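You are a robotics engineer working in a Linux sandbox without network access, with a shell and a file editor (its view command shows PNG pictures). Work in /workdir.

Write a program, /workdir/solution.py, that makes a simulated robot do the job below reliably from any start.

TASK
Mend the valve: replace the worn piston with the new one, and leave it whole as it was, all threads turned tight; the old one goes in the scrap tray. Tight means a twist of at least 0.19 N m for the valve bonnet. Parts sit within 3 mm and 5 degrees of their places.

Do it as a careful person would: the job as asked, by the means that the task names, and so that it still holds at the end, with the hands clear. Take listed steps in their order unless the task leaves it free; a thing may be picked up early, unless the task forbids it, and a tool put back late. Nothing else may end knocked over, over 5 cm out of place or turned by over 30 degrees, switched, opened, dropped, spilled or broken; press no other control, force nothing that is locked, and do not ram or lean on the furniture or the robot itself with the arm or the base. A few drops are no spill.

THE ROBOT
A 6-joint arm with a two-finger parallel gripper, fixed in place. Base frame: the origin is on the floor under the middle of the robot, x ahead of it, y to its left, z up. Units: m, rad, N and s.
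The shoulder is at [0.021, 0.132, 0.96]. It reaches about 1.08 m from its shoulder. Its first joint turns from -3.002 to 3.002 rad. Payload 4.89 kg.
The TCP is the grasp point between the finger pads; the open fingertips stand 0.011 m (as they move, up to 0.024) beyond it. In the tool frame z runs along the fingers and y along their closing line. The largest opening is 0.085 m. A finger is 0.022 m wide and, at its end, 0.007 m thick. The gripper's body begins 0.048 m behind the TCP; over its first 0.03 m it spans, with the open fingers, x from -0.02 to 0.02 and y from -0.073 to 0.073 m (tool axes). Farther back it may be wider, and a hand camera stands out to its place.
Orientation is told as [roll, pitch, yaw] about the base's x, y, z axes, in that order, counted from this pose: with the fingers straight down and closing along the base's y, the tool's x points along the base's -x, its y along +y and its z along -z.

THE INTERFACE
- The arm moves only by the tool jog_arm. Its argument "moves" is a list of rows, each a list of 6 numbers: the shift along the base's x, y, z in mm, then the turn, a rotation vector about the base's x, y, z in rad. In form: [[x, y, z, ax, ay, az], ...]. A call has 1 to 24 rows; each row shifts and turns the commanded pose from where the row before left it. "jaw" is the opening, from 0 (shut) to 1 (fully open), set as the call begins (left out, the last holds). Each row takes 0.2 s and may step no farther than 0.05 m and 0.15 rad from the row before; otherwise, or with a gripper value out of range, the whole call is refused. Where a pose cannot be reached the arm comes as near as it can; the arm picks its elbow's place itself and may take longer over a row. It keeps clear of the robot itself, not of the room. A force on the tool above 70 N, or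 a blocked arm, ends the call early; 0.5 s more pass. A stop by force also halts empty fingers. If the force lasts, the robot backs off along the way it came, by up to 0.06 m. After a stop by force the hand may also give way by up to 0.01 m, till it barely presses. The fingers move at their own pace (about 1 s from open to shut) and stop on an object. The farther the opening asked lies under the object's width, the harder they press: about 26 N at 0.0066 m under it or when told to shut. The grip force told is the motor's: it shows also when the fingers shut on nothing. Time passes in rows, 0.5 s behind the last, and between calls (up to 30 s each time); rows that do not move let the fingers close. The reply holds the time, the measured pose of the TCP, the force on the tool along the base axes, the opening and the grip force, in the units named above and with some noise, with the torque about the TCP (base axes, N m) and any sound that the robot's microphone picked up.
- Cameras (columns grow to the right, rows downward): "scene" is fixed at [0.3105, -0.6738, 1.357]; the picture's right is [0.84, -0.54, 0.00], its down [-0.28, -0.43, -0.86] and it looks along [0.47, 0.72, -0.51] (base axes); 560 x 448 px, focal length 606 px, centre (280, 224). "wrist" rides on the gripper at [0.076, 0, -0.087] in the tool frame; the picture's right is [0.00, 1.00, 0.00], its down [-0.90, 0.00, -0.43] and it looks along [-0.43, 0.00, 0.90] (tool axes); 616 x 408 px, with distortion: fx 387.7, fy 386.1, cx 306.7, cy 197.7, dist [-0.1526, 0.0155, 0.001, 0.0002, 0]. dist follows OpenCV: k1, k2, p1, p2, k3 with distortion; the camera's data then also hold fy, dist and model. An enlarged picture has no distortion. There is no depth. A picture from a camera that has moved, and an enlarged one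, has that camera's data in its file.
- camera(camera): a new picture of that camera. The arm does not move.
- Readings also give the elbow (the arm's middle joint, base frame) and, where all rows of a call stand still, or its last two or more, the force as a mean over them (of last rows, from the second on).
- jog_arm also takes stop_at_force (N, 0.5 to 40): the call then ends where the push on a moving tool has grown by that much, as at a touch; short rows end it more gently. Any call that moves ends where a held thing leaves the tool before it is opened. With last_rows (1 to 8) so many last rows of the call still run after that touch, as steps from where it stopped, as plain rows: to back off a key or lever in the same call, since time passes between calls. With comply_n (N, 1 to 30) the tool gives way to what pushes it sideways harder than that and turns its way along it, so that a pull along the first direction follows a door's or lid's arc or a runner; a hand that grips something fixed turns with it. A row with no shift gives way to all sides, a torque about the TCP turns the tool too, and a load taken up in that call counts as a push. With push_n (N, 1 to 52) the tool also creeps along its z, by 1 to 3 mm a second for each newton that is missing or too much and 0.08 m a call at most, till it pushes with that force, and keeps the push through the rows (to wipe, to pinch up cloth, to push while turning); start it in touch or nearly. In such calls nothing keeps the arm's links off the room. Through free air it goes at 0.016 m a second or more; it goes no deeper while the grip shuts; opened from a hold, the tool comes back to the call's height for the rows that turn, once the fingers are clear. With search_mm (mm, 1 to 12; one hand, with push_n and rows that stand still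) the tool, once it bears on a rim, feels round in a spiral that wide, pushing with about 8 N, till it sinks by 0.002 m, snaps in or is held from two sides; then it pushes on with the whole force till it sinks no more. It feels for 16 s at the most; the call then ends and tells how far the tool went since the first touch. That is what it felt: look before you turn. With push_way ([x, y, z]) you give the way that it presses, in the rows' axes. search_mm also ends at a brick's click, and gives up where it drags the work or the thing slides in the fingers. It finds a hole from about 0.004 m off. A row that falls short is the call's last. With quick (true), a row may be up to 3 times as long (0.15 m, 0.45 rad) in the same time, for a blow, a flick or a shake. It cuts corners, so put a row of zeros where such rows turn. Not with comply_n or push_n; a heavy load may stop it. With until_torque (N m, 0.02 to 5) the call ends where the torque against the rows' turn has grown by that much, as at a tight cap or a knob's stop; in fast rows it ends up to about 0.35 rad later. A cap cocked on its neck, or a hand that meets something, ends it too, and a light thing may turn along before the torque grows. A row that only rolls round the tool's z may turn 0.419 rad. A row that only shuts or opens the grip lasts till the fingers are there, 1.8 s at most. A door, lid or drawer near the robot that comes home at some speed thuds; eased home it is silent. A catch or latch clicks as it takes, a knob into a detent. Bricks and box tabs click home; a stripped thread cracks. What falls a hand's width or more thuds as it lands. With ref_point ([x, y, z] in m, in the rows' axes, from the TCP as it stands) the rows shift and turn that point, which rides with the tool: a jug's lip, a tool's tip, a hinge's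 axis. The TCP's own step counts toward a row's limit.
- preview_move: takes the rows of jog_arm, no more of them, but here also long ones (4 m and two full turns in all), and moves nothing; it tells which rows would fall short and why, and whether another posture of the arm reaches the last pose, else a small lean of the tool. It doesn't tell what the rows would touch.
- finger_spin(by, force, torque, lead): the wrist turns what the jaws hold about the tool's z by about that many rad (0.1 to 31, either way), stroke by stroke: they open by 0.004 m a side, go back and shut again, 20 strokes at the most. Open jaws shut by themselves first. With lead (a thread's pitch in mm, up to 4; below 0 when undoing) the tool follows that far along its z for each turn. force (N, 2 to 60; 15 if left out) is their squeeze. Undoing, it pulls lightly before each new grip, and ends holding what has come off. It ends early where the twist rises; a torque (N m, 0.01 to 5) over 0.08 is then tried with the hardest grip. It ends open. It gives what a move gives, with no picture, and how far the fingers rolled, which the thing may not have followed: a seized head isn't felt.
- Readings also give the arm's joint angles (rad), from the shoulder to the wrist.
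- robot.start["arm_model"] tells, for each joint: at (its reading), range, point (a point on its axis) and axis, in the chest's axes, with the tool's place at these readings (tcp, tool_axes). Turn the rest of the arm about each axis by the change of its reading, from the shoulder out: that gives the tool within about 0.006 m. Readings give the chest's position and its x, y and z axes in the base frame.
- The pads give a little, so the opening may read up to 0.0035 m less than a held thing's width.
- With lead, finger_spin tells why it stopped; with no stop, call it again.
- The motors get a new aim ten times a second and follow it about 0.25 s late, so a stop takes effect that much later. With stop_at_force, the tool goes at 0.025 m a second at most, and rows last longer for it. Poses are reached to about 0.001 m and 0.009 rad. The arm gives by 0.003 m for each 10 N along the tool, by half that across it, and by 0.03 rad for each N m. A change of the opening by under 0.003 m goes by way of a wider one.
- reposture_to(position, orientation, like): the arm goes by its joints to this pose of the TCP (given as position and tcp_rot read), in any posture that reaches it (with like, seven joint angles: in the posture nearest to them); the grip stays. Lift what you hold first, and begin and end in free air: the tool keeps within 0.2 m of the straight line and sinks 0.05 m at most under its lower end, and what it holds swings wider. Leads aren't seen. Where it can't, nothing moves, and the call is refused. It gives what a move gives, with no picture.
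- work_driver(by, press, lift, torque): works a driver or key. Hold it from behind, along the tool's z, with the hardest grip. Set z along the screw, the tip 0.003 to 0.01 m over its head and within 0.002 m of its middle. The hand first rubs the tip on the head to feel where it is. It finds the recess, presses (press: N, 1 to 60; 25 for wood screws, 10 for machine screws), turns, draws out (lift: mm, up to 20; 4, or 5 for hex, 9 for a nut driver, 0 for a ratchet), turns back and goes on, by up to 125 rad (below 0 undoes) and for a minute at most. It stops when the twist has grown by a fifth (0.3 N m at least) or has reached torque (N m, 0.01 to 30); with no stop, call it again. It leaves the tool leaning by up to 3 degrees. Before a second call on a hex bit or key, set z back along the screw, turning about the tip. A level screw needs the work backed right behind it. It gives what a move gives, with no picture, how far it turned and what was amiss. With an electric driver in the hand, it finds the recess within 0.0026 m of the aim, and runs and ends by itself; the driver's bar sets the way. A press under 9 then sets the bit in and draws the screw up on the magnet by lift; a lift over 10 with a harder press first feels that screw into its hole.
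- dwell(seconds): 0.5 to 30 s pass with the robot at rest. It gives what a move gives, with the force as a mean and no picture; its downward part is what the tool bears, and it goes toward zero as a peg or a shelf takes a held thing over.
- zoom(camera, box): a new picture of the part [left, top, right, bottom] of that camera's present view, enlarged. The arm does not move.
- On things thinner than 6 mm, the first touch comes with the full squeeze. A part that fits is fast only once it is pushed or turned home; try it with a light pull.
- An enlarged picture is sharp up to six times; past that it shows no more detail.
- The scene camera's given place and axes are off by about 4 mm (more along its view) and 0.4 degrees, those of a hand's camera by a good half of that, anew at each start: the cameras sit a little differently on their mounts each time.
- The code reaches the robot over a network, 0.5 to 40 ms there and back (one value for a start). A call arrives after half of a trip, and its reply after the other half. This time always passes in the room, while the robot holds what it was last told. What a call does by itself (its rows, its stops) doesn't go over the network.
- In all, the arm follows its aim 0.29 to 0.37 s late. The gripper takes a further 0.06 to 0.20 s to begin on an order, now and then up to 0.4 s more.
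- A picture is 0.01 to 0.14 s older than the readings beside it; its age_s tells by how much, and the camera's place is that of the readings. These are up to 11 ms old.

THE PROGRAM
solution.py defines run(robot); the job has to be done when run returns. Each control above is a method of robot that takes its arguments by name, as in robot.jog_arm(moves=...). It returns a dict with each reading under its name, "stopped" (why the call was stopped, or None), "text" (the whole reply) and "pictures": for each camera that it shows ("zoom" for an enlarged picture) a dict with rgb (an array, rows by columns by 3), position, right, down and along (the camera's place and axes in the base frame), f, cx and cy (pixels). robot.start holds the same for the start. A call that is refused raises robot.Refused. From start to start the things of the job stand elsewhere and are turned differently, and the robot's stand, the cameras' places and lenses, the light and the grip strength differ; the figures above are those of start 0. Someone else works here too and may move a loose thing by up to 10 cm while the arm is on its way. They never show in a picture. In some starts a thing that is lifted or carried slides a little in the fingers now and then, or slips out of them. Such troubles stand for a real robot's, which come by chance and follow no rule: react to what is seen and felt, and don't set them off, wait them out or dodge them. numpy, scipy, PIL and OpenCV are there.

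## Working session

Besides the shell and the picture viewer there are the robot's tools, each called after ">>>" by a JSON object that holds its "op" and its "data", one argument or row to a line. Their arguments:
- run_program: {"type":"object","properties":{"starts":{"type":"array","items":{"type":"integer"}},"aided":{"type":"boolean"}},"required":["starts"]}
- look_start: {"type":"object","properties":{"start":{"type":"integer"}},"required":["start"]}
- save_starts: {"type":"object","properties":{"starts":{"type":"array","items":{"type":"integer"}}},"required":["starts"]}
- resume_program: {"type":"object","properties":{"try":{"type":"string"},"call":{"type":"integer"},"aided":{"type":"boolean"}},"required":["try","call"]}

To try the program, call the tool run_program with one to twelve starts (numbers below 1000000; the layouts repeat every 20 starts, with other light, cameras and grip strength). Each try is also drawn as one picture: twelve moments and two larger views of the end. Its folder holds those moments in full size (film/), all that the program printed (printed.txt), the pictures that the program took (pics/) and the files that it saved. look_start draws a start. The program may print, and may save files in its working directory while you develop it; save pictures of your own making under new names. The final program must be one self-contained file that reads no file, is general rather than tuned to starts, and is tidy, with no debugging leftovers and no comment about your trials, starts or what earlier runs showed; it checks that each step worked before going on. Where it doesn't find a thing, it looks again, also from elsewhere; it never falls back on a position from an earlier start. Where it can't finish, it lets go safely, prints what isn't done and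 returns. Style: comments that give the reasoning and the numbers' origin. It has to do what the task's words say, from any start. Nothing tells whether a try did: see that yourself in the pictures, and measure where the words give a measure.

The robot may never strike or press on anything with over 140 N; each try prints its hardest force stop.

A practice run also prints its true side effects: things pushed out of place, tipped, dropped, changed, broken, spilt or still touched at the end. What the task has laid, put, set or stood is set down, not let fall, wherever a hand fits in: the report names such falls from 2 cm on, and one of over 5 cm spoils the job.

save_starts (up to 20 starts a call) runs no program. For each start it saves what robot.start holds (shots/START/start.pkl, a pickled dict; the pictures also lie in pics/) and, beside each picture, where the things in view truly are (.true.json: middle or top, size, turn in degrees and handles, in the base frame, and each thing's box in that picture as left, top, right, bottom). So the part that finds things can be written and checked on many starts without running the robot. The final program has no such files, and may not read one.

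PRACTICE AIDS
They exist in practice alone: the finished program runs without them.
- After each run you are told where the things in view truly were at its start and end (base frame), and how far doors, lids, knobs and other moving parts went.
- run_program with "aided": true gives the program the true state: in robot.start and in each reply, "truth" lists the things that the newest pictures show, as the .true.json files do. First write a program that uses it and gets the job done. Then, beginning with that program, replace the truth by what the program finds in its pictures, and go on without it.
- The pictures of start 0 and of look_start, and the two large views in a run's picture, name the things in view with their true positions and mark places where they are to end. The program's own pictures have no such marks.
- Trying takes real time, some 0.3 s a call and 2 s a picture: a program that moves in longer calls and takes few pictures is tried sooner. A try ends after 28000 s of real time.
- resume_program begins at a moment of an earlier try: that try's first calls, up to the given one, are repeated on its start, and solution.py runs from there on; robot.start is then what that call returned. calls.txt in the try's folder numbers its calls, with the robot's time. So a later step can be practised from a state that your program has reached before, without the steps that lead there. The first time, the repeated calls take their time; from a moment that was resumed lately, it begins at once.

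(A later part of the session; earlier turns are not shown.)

```bash
cd /workdir && ls && cat build.sh && wc -l src/*.py && cat src/a_head.py src/b_geom.py src/c_pic.py
```

```text
__pycache__
aided.py
b1.txt
bench.py
bm.py
brk.py
build.sh
cases.pkl
cases.py
cfg.py
data.py
dev.py
drops.sh
droptest.py
e1.py
e2.py
e3.py
e4.py
e5.py
ed.py
exp.py
g1.py
harness.py
inject.py
last.sh
ld.sh
lg.sh
mont.py
nat.py
pics
rose_d.py
rose_i.py
rose_t.py
rt.py
rt2.py
runs
shots
showlog.py
sol.py
solution.py
src
src_bak1
src_bak2
start0
states.py
t1.py
t10.py
t11.py
t12.py
t13.py
t14.py
t15.py
t16.py
t17.py
t18.py
t19.py
t2.py
t20.py
t21.py
t3.py
t4.py
t5.py
t6.py
t7.py
t8.py
t9.py
v
vis.py
#!/bin/bash
# build.sh [harness...]  -> sol.py (clean) and solution.py (clean + harness files)
cd /workdir; cat src/a_head.py src/b_geom.py src/c_pic.py src/d_fit.py src/e_bench.py src/f_arm.py src/g_job.py > sol.py
cat sol.py "$@" > solution.py; python -m py_compile solution.py && wc -l sol.py
   31 src/a_head.py
  181 src/b_geom.py
  252 src/c_pic.py
  188 src/d_fit.py
  157 src/e_bench.py
  130 src/f_arm.py
  618 src/g_job.py
 1557 total
"""Mend the flush valve: take it apart, swap the worn piston for the new one, rebuild it.

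The order is the one on the leaflet beside the valve: piston, spring, bonnet, rose, knob, and the
reverse for taking apart.  The wrist camera is first calibrated on the valve's base plate.  Every
loose part is looked at before it is gripped, and every fitted part is felt for its height.

Units are m, rad, N and s, in the base frame, unless a name or comment says mm.  A hand pose is
(x, y, z, roll, pitch, yaw), as the robot reports it.
"""
import contextlib
import functools
import itertools
import math
from dataclasses import dataclass

import cv2
import numpy as np
from scipy import ndimage, optimize, sparse
from scipy.sparse import csgraph
from scipy.spatial import KDTree
from scipy.spatial.transform import Rotation

UP = np.array([0.0, 0.0, 1.0])


class Trouble(Exception):
    """The job cannot go on; the text says why."""


class Mishap(Exception):
    """The part in the fingers is no longer held as it should be; the text says what it did."""


# --------------------------------------------------------------------------------------- shapes

NOMINAL_TABLE = 0.74                            # first guess; the plate fit measures the height
PLATE = np.array([0.1103, 0.2205, 0.0064])      # the valve's base plate, across and along the pipe
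SCREWS = np.array([0.09, 0.2, 0.0])             # the rectangle of its four screw heads
PIPE = np.array([0.04, 0.2, 0.055])             # box round the pipe, its nuts and its brackets
BODY = ((0, 0), (30, 0), (30, 60), (26, 60), (26, 71), (0, 71))     # valve body, as Part.profile
TRAY = np.array([0.15, 0.11, 0.035])
TRAY_FLOOR = 0.004
LEAFLET = np.array([0.3, 0.42, 0.27])           # depth with its prop, width and height


@dataclass(frozen=True, eq=False)
class Part:
    """A round part of the valve.  The sizes are measured on the parts themselves."""

    name: str
    material: str
    profile: tuple          # (radius, height) in mm, from the foot outward, up, and inward
    seat: float             # height of its foot over the table when it is home
    grip: float             # TCP over the foot: the pads then clear the next wider step
    width: float            # diameter between the pads
    feeler: float = 0.0     # opening at which the fingertips land on its top
    spot: tuple = (0.13, 0.1)   # where to lay it out: this far in front of and beside the valve
    mirror: bool = False    # polished: it shows the table wherever it reflects downward
    socket: float = 0.0     # radius of the dark hole in its foot
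    coil: bool = False      # wound from wire: half see-through, and alike at both ends

    @property
    def height(self):
        return max(z for _, z in self.profile) / 1000

    @property
    def radius(self):
        return max(r for r, _ in self.profile) / 1000


PISTON = ((0, 0), (18, 0), (21, 4), (21, 34), (8, 34), (8, 62), (0, 62))
WORN = Part("worn piston", "brown", PISTON, 0.026, 0.071, 0.016)
NEW = Part("new piston", "blue", PISTON, 0.026, 0.071, 0.016)
SPRING = Part("spring", "steel", ((10, 0), (13, 0), (13, 26), (10, 26), (10, 0)),
              0.060, 0.037, 0.026, feeler=0.021, spot=(0.0, 0.17), coil=True)
BONNET = Part("bonnet", "brass",
              ((0, 0), (29.5, 0), (29.5, 16), (19, 16), (19, 34), (6, 34), (6, 50), (0, 50)),
              0.060, 0.040, 0.038, spot=(0.0, 0.27))
ROSE = Part("rose", "steel",
            ((20, 12), (50, 0), (52, 0), (52, 4), (44, 11), (25, 15), (25, 29), (20, 29), (20, 12)),
            0.066, 0.040, 0.050, feeler=0.040, spot=(0.135, 0.1), mirror=True)
KNOB = Part("knob", "steel", ((0, 0), (23, 0), (23, 18), (22, 21.5), (19, 24), (0, 24)),
            0.096, 0.0255, 0.046, spot=(0.09, 0.25), mirror=True, socket=0.006)

THREAD_PITCH = 0.002
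THREAD_LENGTH = 0.006       # the bonnet takes three turns from first touch to its seat
LENS = np.array([-0.076, 0.0, 0.087])       # wrist camera from the TCP, with the fingers down


@dataclass
class Place:
    """Where a part is: the middle of its bounding cylinder, and the way from foot to top."""

    centre: np.ndarray
    axis: np.ndarray

    @property
    def upright(self):
        return self.axis[2] > math.cos(0.3)


def standing(part, foot):
    return Place(np.asarray(foot) + part.height / 2 * UP, UP)


def axis_from(tilt, heading):
    return Rotation.from_euler("yz", [tilt, heading]).apply(UP)


def turn_to(axis):
    """A rotation matrix that takes the vertical to `axis`."""
    tilt, heading = math.acos(np.clip(axis[2], -1, 1)), math.atan2(axis[1], axis[0])
    return Rotation.from_euler("zyz", [-heading, tilt, heading]).as_matrix()


def attitude(pose):
    return Rotation.from_euler("xyz", pose[..., 3:])


def within_reach(poses):
    """The poses, drawn in toward the robot as far as the arm needs; lengths from the arm's model.

    A low pose counts as 0.17 m over the table, as the hand has to rise that far to pass the valve.
    """
    poses = np.array(poses, float)
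    up = attitude(poses).apply(UP).T
    for _ in range(3):
        x, y = poses.T[0] + 0.242 * up[0] - 0.06, poses.T[1] + 0.242 * up[1]    # the wrist
        z = np.maximum(poses.T[2], NOMINAL_TABLE + 0.17) + 0.242 * up[2] - 0.96
        out = np.sqrt(x ** 2 + y ** 2 - 0.134 ** 2)
        heading = np.arctan2(y, x) - np.arctan2(0.134, out)                     # the first joint
        lean = np.arctan2(up[0] * np.cos(heading) + up[1] * np.sin(heading), up[2])
        # Upper arm and forearm span 0.817 m; the last joint turns 3.05 rad each way.
        short = np.maximum(np.hypot(out - 0.1 * np.cos(lean), z + 0.1 * np.sin(lean)) - 0.812, 0)
        poses.T[:2] -= short * np.array([x, y]) / out
        poses.T[5] = np.clip(poses.T[5], heading - 2.97, heading + 2.97)
    return poses


def reachable(poses):
    return np.abs(within_reach(poses) - poses).max(axis=-1) < 1e-4


@functools.cache
def surface(profile, step):
    """Points about `step` apart on a turned profile, with their normals and areas."""
    points, normals, areas = [], [], []
    for start, end in itertools.pairwise(np.array(profile) / 1000):
        length = np.linalg.norm(end - start)
        run, rise = (end - start) / length
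        rings = math.ceil(length / step)
        for ring in range(rings):
            r, z = start + (end - start) * (ring + 0.5) / rings
            count = max(6, math.ceil(2 * math.pi * r / step))
            angles = (np.arange(count) + ring / 2) * 2 * math.pi / count
            outward = np.c_[np.cos(angles), np.sin(angles), np.zeros(count)]
            points.append(r * outward + z * UP)
            normals.append(rise * outward - run * UP)
            areas.append(np.full(count, 2 * math.pi * r * length / rings / count))
    return np.vstack(points), np.vstack(normals), np.concatenate(areas)


@functools.cache
def rims(part, step):
    """Points on the circles that show as lines: the profile's corners, or a coil's turns."""
    circles = [(1000 * part.radius, z) for z in range(1, 26, 4)] if part.coil else part.profile
    points = []
    for r, z in set(circles):
        angles = np.arange(0, 2 * math.pi, 1000 * step / max(r, 1e-9))[:None if r else 0]
        points.append(np.c_[r * np.cos(angles), r * np.sin(angles), np.full(len(angles), z)])
    return np.vstack(points) / 1000


def part_points(part, place, step=0.003):
    points = surface(part.profile, step)[0] - part.height / 2 * UP
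    return place.centre + points @ turn_to(place.axis).T


def box_points(size, foot, yaw=0.0, step=0.004):
    """Points on the faces of a box that stands on `foot`."""
    spans = [np.linspace(-0.5, 0.5, math.ceil(side / step) + 1) for side in size]
    points = np.stack(np.meshgrid(*spans), axis=-1).reshape(-1, 3)
    points = (points[np.abs(points).max(axis=1) == 0.5] + UP / 2) * size
    return foot + Rotation.from_rotvec(yaw * UP).apply(points)


def fingertip(opening):
    """How far the fingertips stand beyond the TCP: they swing on links 57 mm long."""
    return math.sqrt(0.0571 ** 2 - (opening / 2 - 0.005) ** 2) - 0.033


@functools.cache
def hand_points(opening):
    """Points on fingers, linkage, wrist and camera, from the TCP with the fingers down."""
    half, tip = opening / 2, -fingertip(opening)
    # Cuts through one side of the gripper: height, inner face, outer face, half width.
    cuts = np.array([
        (tip, half, half + 0.007, 0.011), (tip + 0.013, half, half + 0.008, 0.011),
        (tip + 0.025, half, half + 0.015, 0.011), (tip + 0.038, half, half + 0.016, 0.013),
        (tip + 0.046, half, half + 0.031, 0.02), (0.048, 0, half / 3 + 0.058, 0.02),
        (0.078, 0, 0.073, 0.02)])
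    points = []
    for z in np.arange(tip, 0.078, 0.004):
        inner, outer, wide = (np.interp(z, cuts[:, 0], cuts[:, k]) for k in (1, 2, 3))
        for side in (1, -1):
            points.append(box_points(np.array([2 * wide, outer - inner, 0.0]),
                                     [0, side * (inner + outer) / 2, z], step=0.006))
    wrist = ((0, 70), (42, 70), (42, 190), (60, 190), (60, 300), (0, 300))
    points.append(surface(wrist, 0.008)[0])
    points.append(box_points(np.array([0.035, 0.05, 0.065]), [0.052, 0, 0.095], step=0.007))  # plug
    points.append(box_points(np.array([0.05, 0.044, 0.04]), LENS + [-0.003, 0, -0.01], step=0.007))
    return np.vstack(points)


# ------------------------------------------------------------------------------------- pictures

# Tints as (log R/G, log B/G) minus those of the table top, read off the materials.  Taking the
# table's own tint away removes the colour cast of light and camera; the ratios remove shadows.
TINTS = {
    "table": (0.0, 0.0), "steel": (-0.05, 0.14), "plate": (-0.12, 0.22), "brass": (0.16, -0.55),
    "brown": (0.125, -0.245), "copper": (0.47, -0.37), "red": (0.95, 0.0), "blue": (-0.62, 0.58),
}
# Shade, reflections and blurred edges push a material toward these tints.
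KINDRED = {"blue": ("plate", "steel"), "steel": ("plate",), "brass": ("brown",),
           "brown": ("brass", "copper")}
STRIPES = 0.02  # change of brightness per pixel that stands out from the grain, which has 0.005
DARK = 0.25     # below this share of the table's brightness the tint is mostly grain


class Picture:
    """A camera picture that knows its geometry and the material seen at each pixel."""

    def __init__(self, raw, mount=np.zeros(6), tint=None, hand=None):
        """`mount` corrects the camera's place; `hand` holds points of the hand that hide things."""
        self.raw, self.mount = raw, mount
        self.told_origin = np.asarray(raw["position"], float)
        self.told_axes = np.array([raw["right"], raw["down"], raw["along"]], float)
        rgb = np.asarray(raw["rgb"], np.float32)
        self.grey = rgb.mean(axis=2)
        self.seen = np.ones(self.grey.shape, np.float32)
        if hand is not None:
            self.seen -= self.cover(hand, 0.004)

        smooth = cv2.GaussianBlur(rgb, (0, 0), 1.0) + 4.0      # the 4 keeps black finite
        tints = np.log(smooth[..., [0, 2]] / smooth[..., [1]])
        if tint is None:
            # Most of what lies at table height within easy reach is the bare table top.
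            x, y = np.mgrid[0.6:0.9:0.005, -0.3:0.3:0.005]
            patch = np.dstack([x, y, np.full_like(x, NOMINAL_TABLE)])
            found = self.sample(tints, patch)[self.sample(self.seen, patch) > 0.99]
            tint = found[np.argmax(KDTree(found).query_ball_point(found, 0.02, return_length=True))]
        # The tint drifts by a few hundredths over the room, so it is taken anew in each picture.
        table = (np.linalg.norm(tints - tint, axis=2) < 0.05) & (self.seen > 0)
        if table.sum() < 500:
            table = self.seen > 0
        else:
            tint = np.median(tints[table], axis=0)
        self.tint = tint
        self.brightness = smooth.max(axis=2) / np.median(smooth.max(axis=2)[table])
        away = (tints - tint)[:, :, None, :] - np.array(list(TINTS.values()), np.float32)
        self.labels = np.argmin((away ** 2).sum(axis=3), axis=2)
        self.labels[(self.brightness < DARK) | (self.seen == 0)] = -1

    def frame(self, mount=None):
        """The camera's true origin and its axes (as rows)."""
        mount = self.mount if mount is None else mount
        axes = Rotation.from_rotvec(mount[3:]).as_matrix() @ self.told_axes
        return self.told_origin + mount[:3] @ self.told_axes, axes

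    def project(self, points, mount=None):
        """Pixel positions of points, with OpenCV's model of the lens."""
        origin, axes = self.frame(mount)
        local = (points - origin) @ axes.T
        depth = np.maximum(local[..., 2], 1e-3)
        x, y = local[..., 0] / depth, local[..., 1] / depth
        if self.raw.get("dist") is not None:
            k1, k2, p1, p2, k3 = self.raw["dist"]
            r2 = x * x + y * y
            gain = 1 + r2 * (k1 + r2 * (k2 + r2 * k3))
            x, y = (x * gain + 2 * p1 * x * y + p2 * (r2 + 2 * x * x),
                    y * gain + 2 * p2 * x * y + p1 * (r2 + 2 * y * y))
        focal = [self.raw["f"], self.raw.get("fy", self.raw["f"])]
        pixels = np.stack([x, y], axis=-1) * focal + [self.raw["cx"], self.raw["cy"]]
        return np.clip(pixels, -5000, 5000).astype(np.float64)

    def sample(self, image, points, outside=0.0):
        """Values of a per-pixel image at a 2-D array of points."""
        return read(image, self.project(points), outside)

    def cover(self, points, radius):
        """The pixels covered by balls of that radius round the points."""
        origin, axes = self.frame()
        depth = (points - origin) @ axes[2]
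        points, depth = points[depth > 0.02], depth[depth > 0.02]
        mask = np.zeros(self.grey.shape, np.uint8)
        for (u, v), size in zip(self.project(points), self.raw["f"] * radius / depth):
            cv2.circle(mask, (round(u), round(v)), math.ceil(size), 1, -1)
        return mask

    def under(self, height):
        """For each pixel, the point at that height which it looks at."""
        raw, (origin, axes) = self.raw, self.frame()
        lens = np.array([[raw["f"], 0, raw["cx"]], [0, raw.get("fy", raw["f"]), raw["cy"]], [0, 0, 1]])
        pixels = np.dstack(np.indices(self.grey.shape)[::-1]).astype(np.float32)
        flat = cv2.undistortPoints(pixels.reshape(-1, 1, 2), lens, np.array(raw["dist"], float))
        rays = flat.reshape(pixels.shape) @ axes[:2] + axes[2]
        return origin + rays * ((height - origin[2]) / np.minimum(rays[..., 2:], -0.01))

    def slope(self):
        """The gradient of the brightness, as a share of the brightness."""
        shade = cv2.GaussianBlur(np.log(self.grey + 4), (0, 0), 0.7)
        return np.dstack(np.gradient(shade)[::-1])

    def striped(self):
        """Where the brightness goes up and down within a few pixels; across an edge it goes one way."""
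        either_way = cv2.GaussianBlur(np.linalg.norm(self.slope, axis=2), (0, 0), 2)
        return either_way - np.linalg.norm(cv2.GaussianBlur(self.slope, (0, 0), 2), axis=2) > STRIPES

    def lines(self):
        """The direction along edges, as cosine and sine of twice its angle; 0 where there is none."""
        across, down = self.slope[..., 0], self.slope[..., 1]
        moments = cv2.GaussianBlur(np.dstack([down ** 2 - across ** 2, -2 * across * down,
                                              down ** 2 + across ** 2]), (0, 0), 1.5)
        return moments[..., :2] / (moments[..., 2:] + STRIPES ** 2) * self.seen[..., None]

    def shows(self, *materials):
        """1 where the pixel shows one of these materials, else 0."""
        return np.isin(self.labels, [list(TINTS).index(m) for m in materials]).astype(np.float32)


def read(image, pixels, outside=0.0):
    """Interpolates an image at a 2-D array of pixel positions."""
    return cv2.remap(image, pixels.astype(np.float32), None, cv2.INTER_LINEAR,
                     borderMode=cv2.BORDER_CONSTANT, borderValue=outside)


# ------------------------------------------------------------------------------ finding the valve

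CELL = 0.005
GRID = np.moveaxis(np.mgrid[0.3:1.3:CELL, -0.8:0.8:CELL], 0, -1)    # all that the arm can reach


def plan(height):
    """The map's cells as points at that height."""
    return np.dstack([GRID, np.full(GRID.shape[:2], height)])


def cells(points):
    """Index of the map's cell under each point."""
    index = np.rint((np.asarray(points)[..., :2] - GRID[0, 0]) / CELL).astype(int)
    return tuple(np.moveaxis(np.clip(index, 0, np.array(GRID.shape[:2]) - 1), -1, 0))


def local(points, frame):
    """Points in the axes of a thing whose (x, y, ..., yaw) is `frame`."""
    turn = Rotation.from_rotvec(frame[-1] * UP).as_matrix()[:2, :2]
    return (points[..., :2] - frame[:2]) @ turn


def beyond(points, size):
    """How far points lie outside a rectangle about the origin; negative inside."""
    return (np.abs(points) - np.asarray(size)[:2] / 2).max(axis=-1)


def spot(maps, pattern, turn_range):
    """The (x, y, yaw) at which a pattern matches best, and how well (0 to 1).

    For points in the pattern's own axes, `pattern` gives one mask for each map: where it is to be 1.
    """
    offsets = np.moveaxis(np.mgrid[-50:51, -50:51], 0, -1) * CELL
    matches = []
    for yaw in np.radians(np.arange(-turn_range, turn_range, 3)):
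        masks = pattern(local(offsets, [0, 0, yaw]))
        score = np.prod([cv2.filter2D(image, -1, mask / mask.sum(), borderType=cv2.BORDER_CONSTANT)
                         for image, mask in zip(maps, masks)], axis=0)
        matches.append((np.r_[GRID.reshape(-1, 2)[score.argmax()], yaw], score.max()))
    return max(matches, key=lambda match: match[1])


def spot_box(picture, material, size, height):
    """Finds a rectangle of that material and size with bare table round it."""
    def pattern(points):
        outside = beyond(points, size)
        return (outside < 0) & (outside > -0.025), (outside > 0) & (outside < 0.025)

    maps = [picture.sample(picture.shows(shown), plan(height)) for shown in (material, "table")]
    return spot(maps, pattern, 90)


def spot_plate(picture):
    """The valve's rough (x, y, table height, yaw), or None."""
    (x, y, yaw), score = spot_box(picture, "plate", PLATE, NOMINAL_TABLE)
    # The valve hides up to half of the plate's rim and of the table round it.
    return np.array([x, y, NOMINAL_TABLE, yaw]) if score > 0.25 else None


def plate_outline(valve, eye):
    """Points on the plate's outline as seen from `eye`, and the outward direction at each.

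    `valve` is (x, y, table height, yaw).  A side that faces the eye shows its lower edge.
    """
    turn = Rotation.from_rotvec(valve[3] * UP).as_matrix()
    points, outward = [], []
    for axis, sign in itertools.product((0, 1), (1, -1)):
        normal, along = sign * turn[:, axis], turn[:, 1 - axis]
        middle = valve[:3] + normal * PLATE[axis] / 2
        if (eye - middle) @ normal < 0:
            middle = middle + PLATE[2] * UP
        count = round(PLATE[1 - axis] / 0.004)
        offsets = np.linspace(-0.47, 0.47, count) * PLATE[1 - axis]
        points.append(middle + np.outer(offsets, along))
        outward.append(np.tile(normal, (count, 1)))
    return np.vstack(points), np.vstack(outward)


def plate_edges(picture, valve, mount, reach):
    """Looks for the step from dark plate to bare table within `reach` pixels of the outline.

    Returns which outline points have one, the step's pixel, and the direction across it.
    """
    points, outward = plate_outline(valve, picture.told_origin)
    start = picture.project(points, mount)
    along = picture.project(points + 0.001 * np.cross(UP, outward), mount) - start
    across = along[:, ::-1] * [1, -1] / np.maximum(np.linalg.norm(along, axis=1), 1e-9)[:, None]
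    across *= np.sign(((picture.project(points + 0.001 * outward, mount) - start) * across)
                      .sum(axis=1, keepdims=True))
    steps = np.arange(-reach, reach + 0.1, 0.25)

    def profile(image, shift):
        return read(image, start[:, None] + (steps + shift)[:, None] * across[:, None])

    rise = profile(picture.grey, 0.75) - profile(picture.grey, -0.75)
    fits = profile(picture.shows("plate"), -4) * profile(picture.shows("table"), 3) > 0.5
    peak = np.argmax(rise * fits, axis=1)[:, None]
    height = np.take_along_axis(rise * fits, peak, axis=1)
    weight = np.maximum(rise - height / 2, 0) * (np.abs(steps - steps[peak]) <= 2)
    offset = (weight * steps).sum(axis=1) / np.maximum(weight.sum(axis=1), 1e-9)
    good = height[:, 0] > 3         # grey levels; the grain is about 1
    return good, (start + offset[:, None] * across)[good], across[good]


def calibrate(pictures, valve, mount):
    """Fits the valve's place and the camera's mount so that the plate's edges match in all views.

    Returns both, and how many edge points lie within a pixel of the fit.
    """
    # The mount is known to about 3 mm and 0.3 degrees; the valve's place is left almost free.
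    spread = np.array([0.1, 0.1, 0.02, 1.0] + [0.003] * 3 + [0.005] * 3)
    prior = np.r_[valve, np.zeros(6)]
    state = np.r_[valve, mount]
    for reach in (20, 8, 4, 3):
        edges = [plate_edges(picture, state[:4], state[4:], reach) for picture in pictures]

        def misses(trial):
            rows = []
            for picture, (good, pixels, across) in zip(pictures, edges):
                points = plate_outline(trial[:4], picture.told_origin)[0][good]
                rows.append(((picture.project(points, trial[4:]) - pixels) * across).sum(axis=1))
            return np.concatenate(rows + [(trial - prior) / spread])

        fit = optimize.least_squares(misses, state, x_scale=spread, loss="soft_l1", f_scale=0.5)
        state = fit.x
    return state[:4], state[4:], int((np.abs(fit.fun[:-10]) < 1).sum())
```

```bash
cd /workdir && cat src/d_fit.py src/e_bench.py
```

```text
# ---------------------------------------------------------------------------- finding the parts

class Sighting:
    """What one picture tells about one part."""

    def __init__(self, part, picture, others, open_view):
        """`others` lists (points, materials) of known things.  Their pixels tell nothing, and
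        neither do those outside `open_view`."""
        self.part, self.picture = part, picture
        self.eye = picture.frame()[0]
        hit = picture.shows(part.material)
        if part.coil:
            hit = np.maximum(hit, picture.striped() * picture.shows("table", "plate"))
        vague = KINDRED[part.material] + ("brass", "brown", "copper") * part.mirror
        telling = np.maximum((picture.labels >= 0) - picture.shows(*vague), hit)
        for points, materials in others:
            clash = np.maximum(picture.shows(*materials), hit * (part.material in materials))
            telling *= 1 - picture.cover(points, 0.004) * clash
        telling *= open_view
        self.hit = cv2.GaussianBlur(hit * telling, (0, 0), 1.5)
        self.miss = cv2.GaussianBlur(telling, (0, 0), 1.5) - self.hit
        # The knob's socket has 0.5 to 0.75 of the brightness of the face round it.
        self.shade = (picture.grey < 0.8 * cv2.GaussianBlur(picture.grey, (0, 0), 12)) * picture.seen
        self.lines = picture.lines() * open_view[..., None]

    def weigh(self, centres, axis, step):
        """For the part at each of these centres: the area (m^2) that looks right, the area that
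        looks wrong, and the whole area that should show its material."""
        part, turn = self.part, turn_to(axis)
        points, normals, areas = surface(part.profile, step)
        offsets = (points - part.height / 2 * UP) @ turn.T
        rays = self.eye - centres.mean(axis=0) - offsets
        rays /= np.linalg.norm(rays, axis=1, keepdims=True)
        facing = ((rays @ turn) * normals).sum(axis=1)
        front = facing > 0
        points, normals, offsets, rays, facing = (
            values[front] for values in (points, normals, offsets, rays, facing))
        weights = areas[front] * facing * ~hidden(part, points + 0.0015 * normals, rays @ turn)

        in_socket = (np.hypot(points[:, 0], points[:, 1]) < part.socket) & (normals[:, 2] < -0.9)
        # The socket is small, but it alone tells the knob's foot from its top: it counts sixfold.
        socket_weights = 6 * weights * in_socket
        weights = weights * ~in_socket
        sure = weights
        if part.mirror:     # what reflects downward may show the table, and counts only if right
            reflected = 2 * facing * (normals @ turn[2]) - rays[:, 2]
            sure = weights * np.clip(0.5 + 2 * reflected, 0, 1)

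        pixels = self.picture.project(centres[:, None] + offsets)
        right, wrong = read(self.hit, pixels) @ weights, read(self.miss, pixels) @ sure
        if part.socket:
            shade = read(self.shade, pixels[:, in_socket]) if in_socket.any() else pixels[:, :0, 0]
            right = right + shade @ socket_weights[in_socket]
            wrong = wrong + (1 - shade) @ socket_weights[in_socket]
        return right, wrong, sure.sum() + socket_weights.sum()

    def rim_length(self, centres, axis, step):
        """For the part at each of these centres: the length of its rims that lies along edges."""
        part, turn, middle = self.part, turn_to(axis), centres.mean(axis=0)
        points = rims(part, step)
        offsets = (points - part.height / 2 * UP) @ turn.T
        ray = (self.eye - middle) / np.linalg.norm(self.eye - middle)
        shown = ~hidden(part, points, np.tile(ray @ turn, (len(points), 1)))
        offsets, onward = offsets[shown], np.cross(UP, points[shown]) @ turn.T
        way = (self.picture.project(middle + offsets + 0.01 * onward)
               - self.picture.project(middle + offsets))
        twice = 2 * np.arctan2(way[:, 1], way[:, 0])
        lines = read(self.lines, self.picture.project(centres[:, None] + offsets))
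        return step * (lines[..., 0] @ np.cos(twice) + lines[..., 1] @ np.sin(twice))

    def vote(self, points):
        """Whether the picture speaks for (up to 1) or against the part's middle at these points."""
        size = 0.4 * self.part.radius * self.picture.raw["f"] / np.linalg.norm(self.eye - points[0, 0])
        return self.picture.sample(cv2.GaussianBlur(self.hit - self.miss, (0, 0), size), points)

    def confirms(self, place):
        right, wrong, whole = self.weigh(place.centre[None], place.axis, 0.002)
        return right[0] > max(1.5 * wrong[0], 0.4 * whole)

    def around(self, centre):
        """The area (m^2) that shows the part's material in and closely round the part."""
        radius = 1.35 * math.hypot(self.part.radius, self.part.height / 2)
        disc = surface(((0, 0), (1000 * radius, 0)), 0.002)
        ray = (self.eye - centre) / np.linalg.norm(self.eye - centre)
        points = centre + disc[0] @ turn_to(ray).T
        return self.picture.sample(self.hit, points[None])[0] @ disc[2]

    def blobs(self, height):
        """Middles of part-sized patches of the part's material, the clearest first."""
        image = self.picture.sample(self.hit, plan(height))
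        size = self.part.radius / CELL
        response = (cv2.GaussianBlur(image, (0, 0), 0.6 * size)
                    - cv2.GaussianBlur(image, (0, 0), 1.4 * size))
        # A whole part answers with about 0.5, a knob on its side with 0.25.
        peaks = (response == ndimage.maximum_filter(response, 9)) & (response > 0.12)
        return GRID[peaks][np.argsort(-response[peaks])]


@functools.cache
def section(profile):
    """The part's cut, by radius and height in mm."""
    image = np.zeros((100, 100), np.uint8)
    return cv2.fillPoly(image, [np.rint(profile).astype(np.int32)], 1).T.astype(bool)


def hidden(part, points, rays):
    """Whether the part itself lies between these points and the eye (in the part's own axes)."""
    probes = 1000 * (points[:, None] + np.arange(0.003, 0.045, 0.004)[:, None] * rays[:, None])
    radius = np.clip(np.rint(np.hypot(probes[..., 0], probes[..., 1])), 0, 99).astype(int)
    height = np.clip(np.rint(probes[..., 2]), -1, 99).astype(int)
    return section(part.profile)[radius, height].any(axis=1)


def rest_height(part, axis):
    """Height of the part's centre over a level surface that it touches."""
    return -part_points(part, Place(np.zeros(3), axis), 0.002)[:, 2].min()


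def fit_part(sightings, near, table, any_way):
    """The place of the part that best explains the sightings, and how well (1 is perfect).

    Unless `any_way`, the part is taken to stand upright at the height `table`.
    """
    part = sightings[0].part

    def score(centres, axis, step):
        # In mm^2; a rim counts as a band 3 mm wide.
        total = 0.0
        for sighting in sightings:
            right, wrong, _ = sighting.weigh(centres, axis, step)
            total += right - wrong + 0.003 * sighting.rim_length(centres, axis, step)
        return total * 1e6

    def unpack(values, start):
        if not any_way:
            return Place(start.centre + np.r_[values, 0], UP)
        axis = turn_to(start.axis) @ [30 * values[3], 30 * values[4], 1]
        return Place(start.centre + values[:3], axis / np.linalg.norm(axis))

    def refine(start):
        def cost(values):
            place = unpack(values, start)
            sunk = max(0.0, table + rest_height(part, place.axis) - place.centre[2] - 0.001)
            return 1e5 * sunk - score(place.centre[None], place.axis, 0.002)[0]

        size = 5 if any_way else 2
        simplex = np.vstack([np.zeros(size), 0.004 * np.eye(size)])
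        result = optimize.minimize(cost, simplex[0], method="Nelder-Mead", options={
            "initial_simplex": simplex, "xatol": 2e-4, "fatol": 1.0, "maxfev": 250})
        return result.fun, unpack(result.x, start)

    middle = np.r_[near, table]
    if any_way:     # it may rest on the valve, so the views first vote on where in space it is
        space = np.moveaxis(np.mgrid[-0.04:0.041:0.004, -0.04:0.041:0.004, 0.01:0.13:0.004], 0, -1)
        space = (middle + space).reshape(-1, space.shape[2], 3)
        middle = space.reshape(-1, 3)[np.argmax(sum(each.vote(space) for each in sightings))]
    levels = (-30, -2, 0, 2) if any_way else (0,)       # the first one brings it down to the table
    shifts = 0.004 * np.array(list(itertools.product(range(-4, 5), range(-4, 5), levels)))
    points, _, areas = surface(part.profile, 0.004)
    lopsided = part.height / 2 - np.average(points[:, 2], weights=areas)    # centre over its bulk
    starts = []
    for tilt in np.radians(np.arange(0, any_way * (90 if part.coil else 180) + 1, 30)):
        trials = []
        for heading in np.radians(np.arange(0, 360 if math.sin(tilt) > 0.1 else 1, 24)):
            axis = axis_from(tilt, heading)
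            centres = middle + shifts + any_way * lopsided * axis
            centres[:, 2] = np.maximum(centres[:, 2], table + rest_height(part, axis))
            scores = score(centres, axis, 0.004)
            trials.append((scores.max(), Place(centres[scores.argmax()], axis)))
        starts += sorted(trials, key=lambda trial: -trial[0])[:2]
    starts.sort(key=lambda trial: -trial[0])
    results = sorted((refine(start) for _, start in starts[:5]), key=lambda result: result[0])
    if any_way and part.socket:     # the knob's outline is the same either way up
        results.append(refine(Place(results[0][1].centre, -results[0][1].axis)))
    place = min(results, key=lambda result: result[0])[1]
    if part.coil and place.axis[2] < 0:
        place.axis = -place.axis

    # Intersection over union of where the material should be and where it is.
    both = either = 0.0
    for sighting in sightings:
        right, wrong, whole = sighting.weigh(place.centre[None], place.axis, 0.002)
        both += right[0]
        either += max(right[0] + wrong[0], 0.7 * whole)
        either += max(0.0, sighting.around(place.centre) - right[0])
    return place, both / either


# ------------------------------------------------------------------------------ map of the table

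class Bench:
    """What is known of the table and of the things on it."""

    def __init__(self, valve):
        self.valve = valve                              # x, y, table height, yaw
        self.views = np.zeros(GRID.shape[:2])           # how many pictures show each cell
        self.bare = np.zeros(GRID.shape[:2])            # in how many of them it is table top
        self.tray = None                                # x, y, yaw
        self.places = {}                                # Part -> Place; a held part has none
        self.top = np.ones(GRID.shape[:2], bool)        # the table's extent
        self.leaflet = np.zeros(GRID.shape[:2])         # its height over the table

    @property
    def table(self):
        return self.valve[2]

    def home(self, part):
        return standing(part, self.valve[:3] + part.seat * UP)

    def note(self, picture):
        """Enters where this picture shows the table top."""
        self.views += picture.sample(picture.seen, plan(self.table))
        self.bare += picture.sample(picture.shows("table"), plan(self.table))

    def outline_table(self):
        """Works out the table's extent and the leaflet's place from the pictures noted so far."""
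        bare = self.bare / np.maximum(self.views, 1)
        patches = ndimage.label(ndimage.binary_opening(bare > 0.5, iterations=2))[0]
        largest = patches == np.argmax(np.bincount(patches[patches > 0]))
        hull = cv2.convexHull(cv2.findNonZero(largest.astype(np.uint8)))
        self.top = cv2.fillConvexPoly(np.zeros(bare.shape, np.uint8), hull, 1) > 0

        def lower_edge(points):
            depth, side = points[..., 0], np.abs(points[..., 1]) - LEAFLET[1] / 2
            front, back = (depth < 0) & (depth > -0.03), (depth > 0) & (depth < 0.03)
            return back & (side < 0), front & (side < 0), back & (side > 0) & (side < 0.03)

        covered = (np.minimum(self.views, 1) - bare) * (GRID[..., 0] > self.valve[0] + 0.03)
        edge, score = spot([covered, bare, bare], lower_edge, 45)
        if score > 0.25:
            points = local(GRID, edge)
            under = beyond(points - [LEAFLET[0] / 2, 0], LEAFLET) < 0.005
            # It leans back by 27 degrees, so it rises by 2 for each 1 of depth.
            self.leaflet = under * np.clip(2 * points[..., 0], 0, LEAFLET[2])

    def body_points(self):
        return np.vstack([box_points(PIPE, self.valve[:3], self.valve[3]),
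                          surface(BODY, 0.003)[0] + self.valve[:3]])

    def heights(self, spread, without=None):
        """Height of the highest thing in each cell, widened by `spread` cells."""
        things = [self.body_points(), box_points(PLATE, self.valve[:3], self.valve[3])]
        things += [part_points(part, place) for part, place in self.places.items()
                   if part is not without]
        if self.tray is not None:
            box = box_points(TRAY, np.r_[self.tray[:2], self.table], self.tray[2])
            things.append(box[~self.in_tray(box, 0.006) | (box[:, 2] <= self.table)])
        points = np.vstack(things)
        heights = self.table + self.leaflet
        np.maximum.at(heights, cells(points), points[:, 2])
        reach = np.hypot(*np.mgrid[-spread:spread + 1, -spread:spread + 1]) <= spread + 0.3
        return cv2.dilate(heights, reach.astype(np.uint8))

    def in_tray(self, points, margin):
        """Whether points lie over the tray, at least `margin` from its outer walls."""
        return beyond(local(points, self.tray), TRAY) < -margin

    def ground(self, xy):
        """Height of what a loose part stands on there: the tray's floor, the plate or the table."""
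        if beyond(local(xy, self.valve), PLATE) < 0:
            return self.table + PLATE[2]
        return self.table + TRAY_FLOOR * (self.tray is not None and self.in_tray(xy, 0.0))

    def at_valve(self, xy):
        return np.linalg.norm(xy[:2] - self.valve[:2]) < 0.05

    def on_seat(self, part):
        place = self.places[part]
        return place.upright and math.dist(place.centre, self.home(part).centre) < 0.01

    def sighting(self, part, picture):
        # Dim brass and the fringes of brass and copper look like the worn piston's brown.
        others = [(self.body_points(), ("brass", "copper", "brown", "plate"))]
        # The plate's screws are steel, and its edges blur to the same tint.
        screws = SCREWS / 2 * [[1, 1, 0], [1, -1, 0], [-1, 1, 0], [-1, -1, 0]] + PLATE[2] * UP
        screws = self.valve[:3] + Rotation.from_rotvec(self.valve[3] * UP).apply(screws)
        edges = plate_outline(self.valve, picture.told_origin)[0]
        others.append((np.vstack([screws, edges, edges + PLATE[2] / 2 * UP]), ("steel",)))
        for other, place in self.places.items():
            if other is not part:
                others.append((part_points(other, place, 0.004), (other.material, "brown")))
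        # Floor, wall and leaflet are grey like steel; the leaflet's upper row has coloured parts.
        grey = part.material == "steel"
        open_view = (self.room(with_leaflet=grey) > 0.007)[cells(picture.under(self.table))]
        face = (self.leaflet > (0 if grey else 0.1)) & (self.leaflet < LEAFLET[2])
        open_view &= picture.cover(plan(self.table + self.leaflet)[face], 0.007) == 0
        return Sighting(part, picture, others, open_view)

    def room(self, with_leaflet=True):
        """How far each cell lies from the table's edges and, if asked, from the leaflet."""
        return ndimage.distance_transform_edt(self.top & (self.leaflet * with_leaflet == 0)) * CELL

    def route(self, start, goal, floor):
        """Points from start to goal on which a part that slips is least likely to be lost."""
        # Each 2 cm of height count like the way once more; so does each 1 cm near an edge.
        fall = (floor - floor.min()) / 0.02
        # A part glances off the valve outward: behind it is the leaflet, in front of it the floor.
        outward = GRID - self.valve[:2]
        fall *= 2 - np.cos(np.arctan2(outward[..., 1], outward[..., 0]))
        edge = np.maximum(0.07 - self.room(with_leaflet=False), 0) / 0.01
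        toll = 1 + fall + edge + 100 * ~reach_map((0, 0, 0))
        number = np.arange(toll.size).reshape(toll.shape)
        pairs = [(number[1:], number[:-1], 1), (number[:, 1:], number[:, :-1], 1),
                 (number[1:, 1:], number[:-1, :-1], 1.42), (number[1:, :-1], number[:-1, 1:], 1.42)]
        links = [(a.ravel(), b.ravel(), length * (toll.flat[a.ravel()] + toll.flat[b.ravel()]))
                 for a, b, length in pairs]
        first, second, cost = (np.concatenate(column) for column in zip(*links))
        graph = sparse.csr_matrix((cost, (first, second)), shape=(toll.size, toll.size))
        onward = csgraph.dijkstra(graph, directed=False, indices=number[cells(goal)],
                                  return_predecessors=True)[1]
        points, cell = [start[:2]], onward[number[cells(start)]]
        while cell >= 0:
            points.append(GRID.reshape(-1, 2)[cell])
            cell = onward[cell]
        return np.array(points[:-1] + [goal[:2]] if len(points) > 1 else [start[:2], goal[:2]])


@functools.cache
def reach_map(angles):
    """For each cell, whether the hand can be over it at these angles."""
    poses = np.c_[plan(NOMINAL_TABLE).reshape(-1, 3), np.tile(angles, (GRID.size // 2, 1))]
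    with np.errstate(invalid="ignore"):     # some of these put the wrist into the robot's column
        return reachable(poses).reshape(GRID.shape[:2])


def floor_at(heights, pose, points):
    """The lowest TCP height at which the points that ride with the hand clear everything."""
    points = attitude(pose).apply(points)
    return (heights[cells(points + pose[:3])] - points[:, 2]).max()


def floor_map(heights, pose, points):
    """`floor_at` for each cell, with the hand turned as in `pose`."""
    points = attitude(pose).apply(points)
    index = np.rint(points[:, :2] / CELL).astype(int)
    pad = np.abs(index).max()
    underside = np.full((2 * pad + 1, 2 * pad + 1), np.inf)
    np.minimum.at(underside, tuple((index + pad).T), points[:, 2])
    padded, floor = np.pad(heights, pad, mode="edge"), np.full(heights.shape, -np.inf)
    for i, j in np.argwhere(np.isfinite(underside)):
        window = padded[i:i + heights.shape[0], j:j + heights.shape[1]]
        np.maximum(floor, window - underside[i, j], out=floor)
    return floor
```

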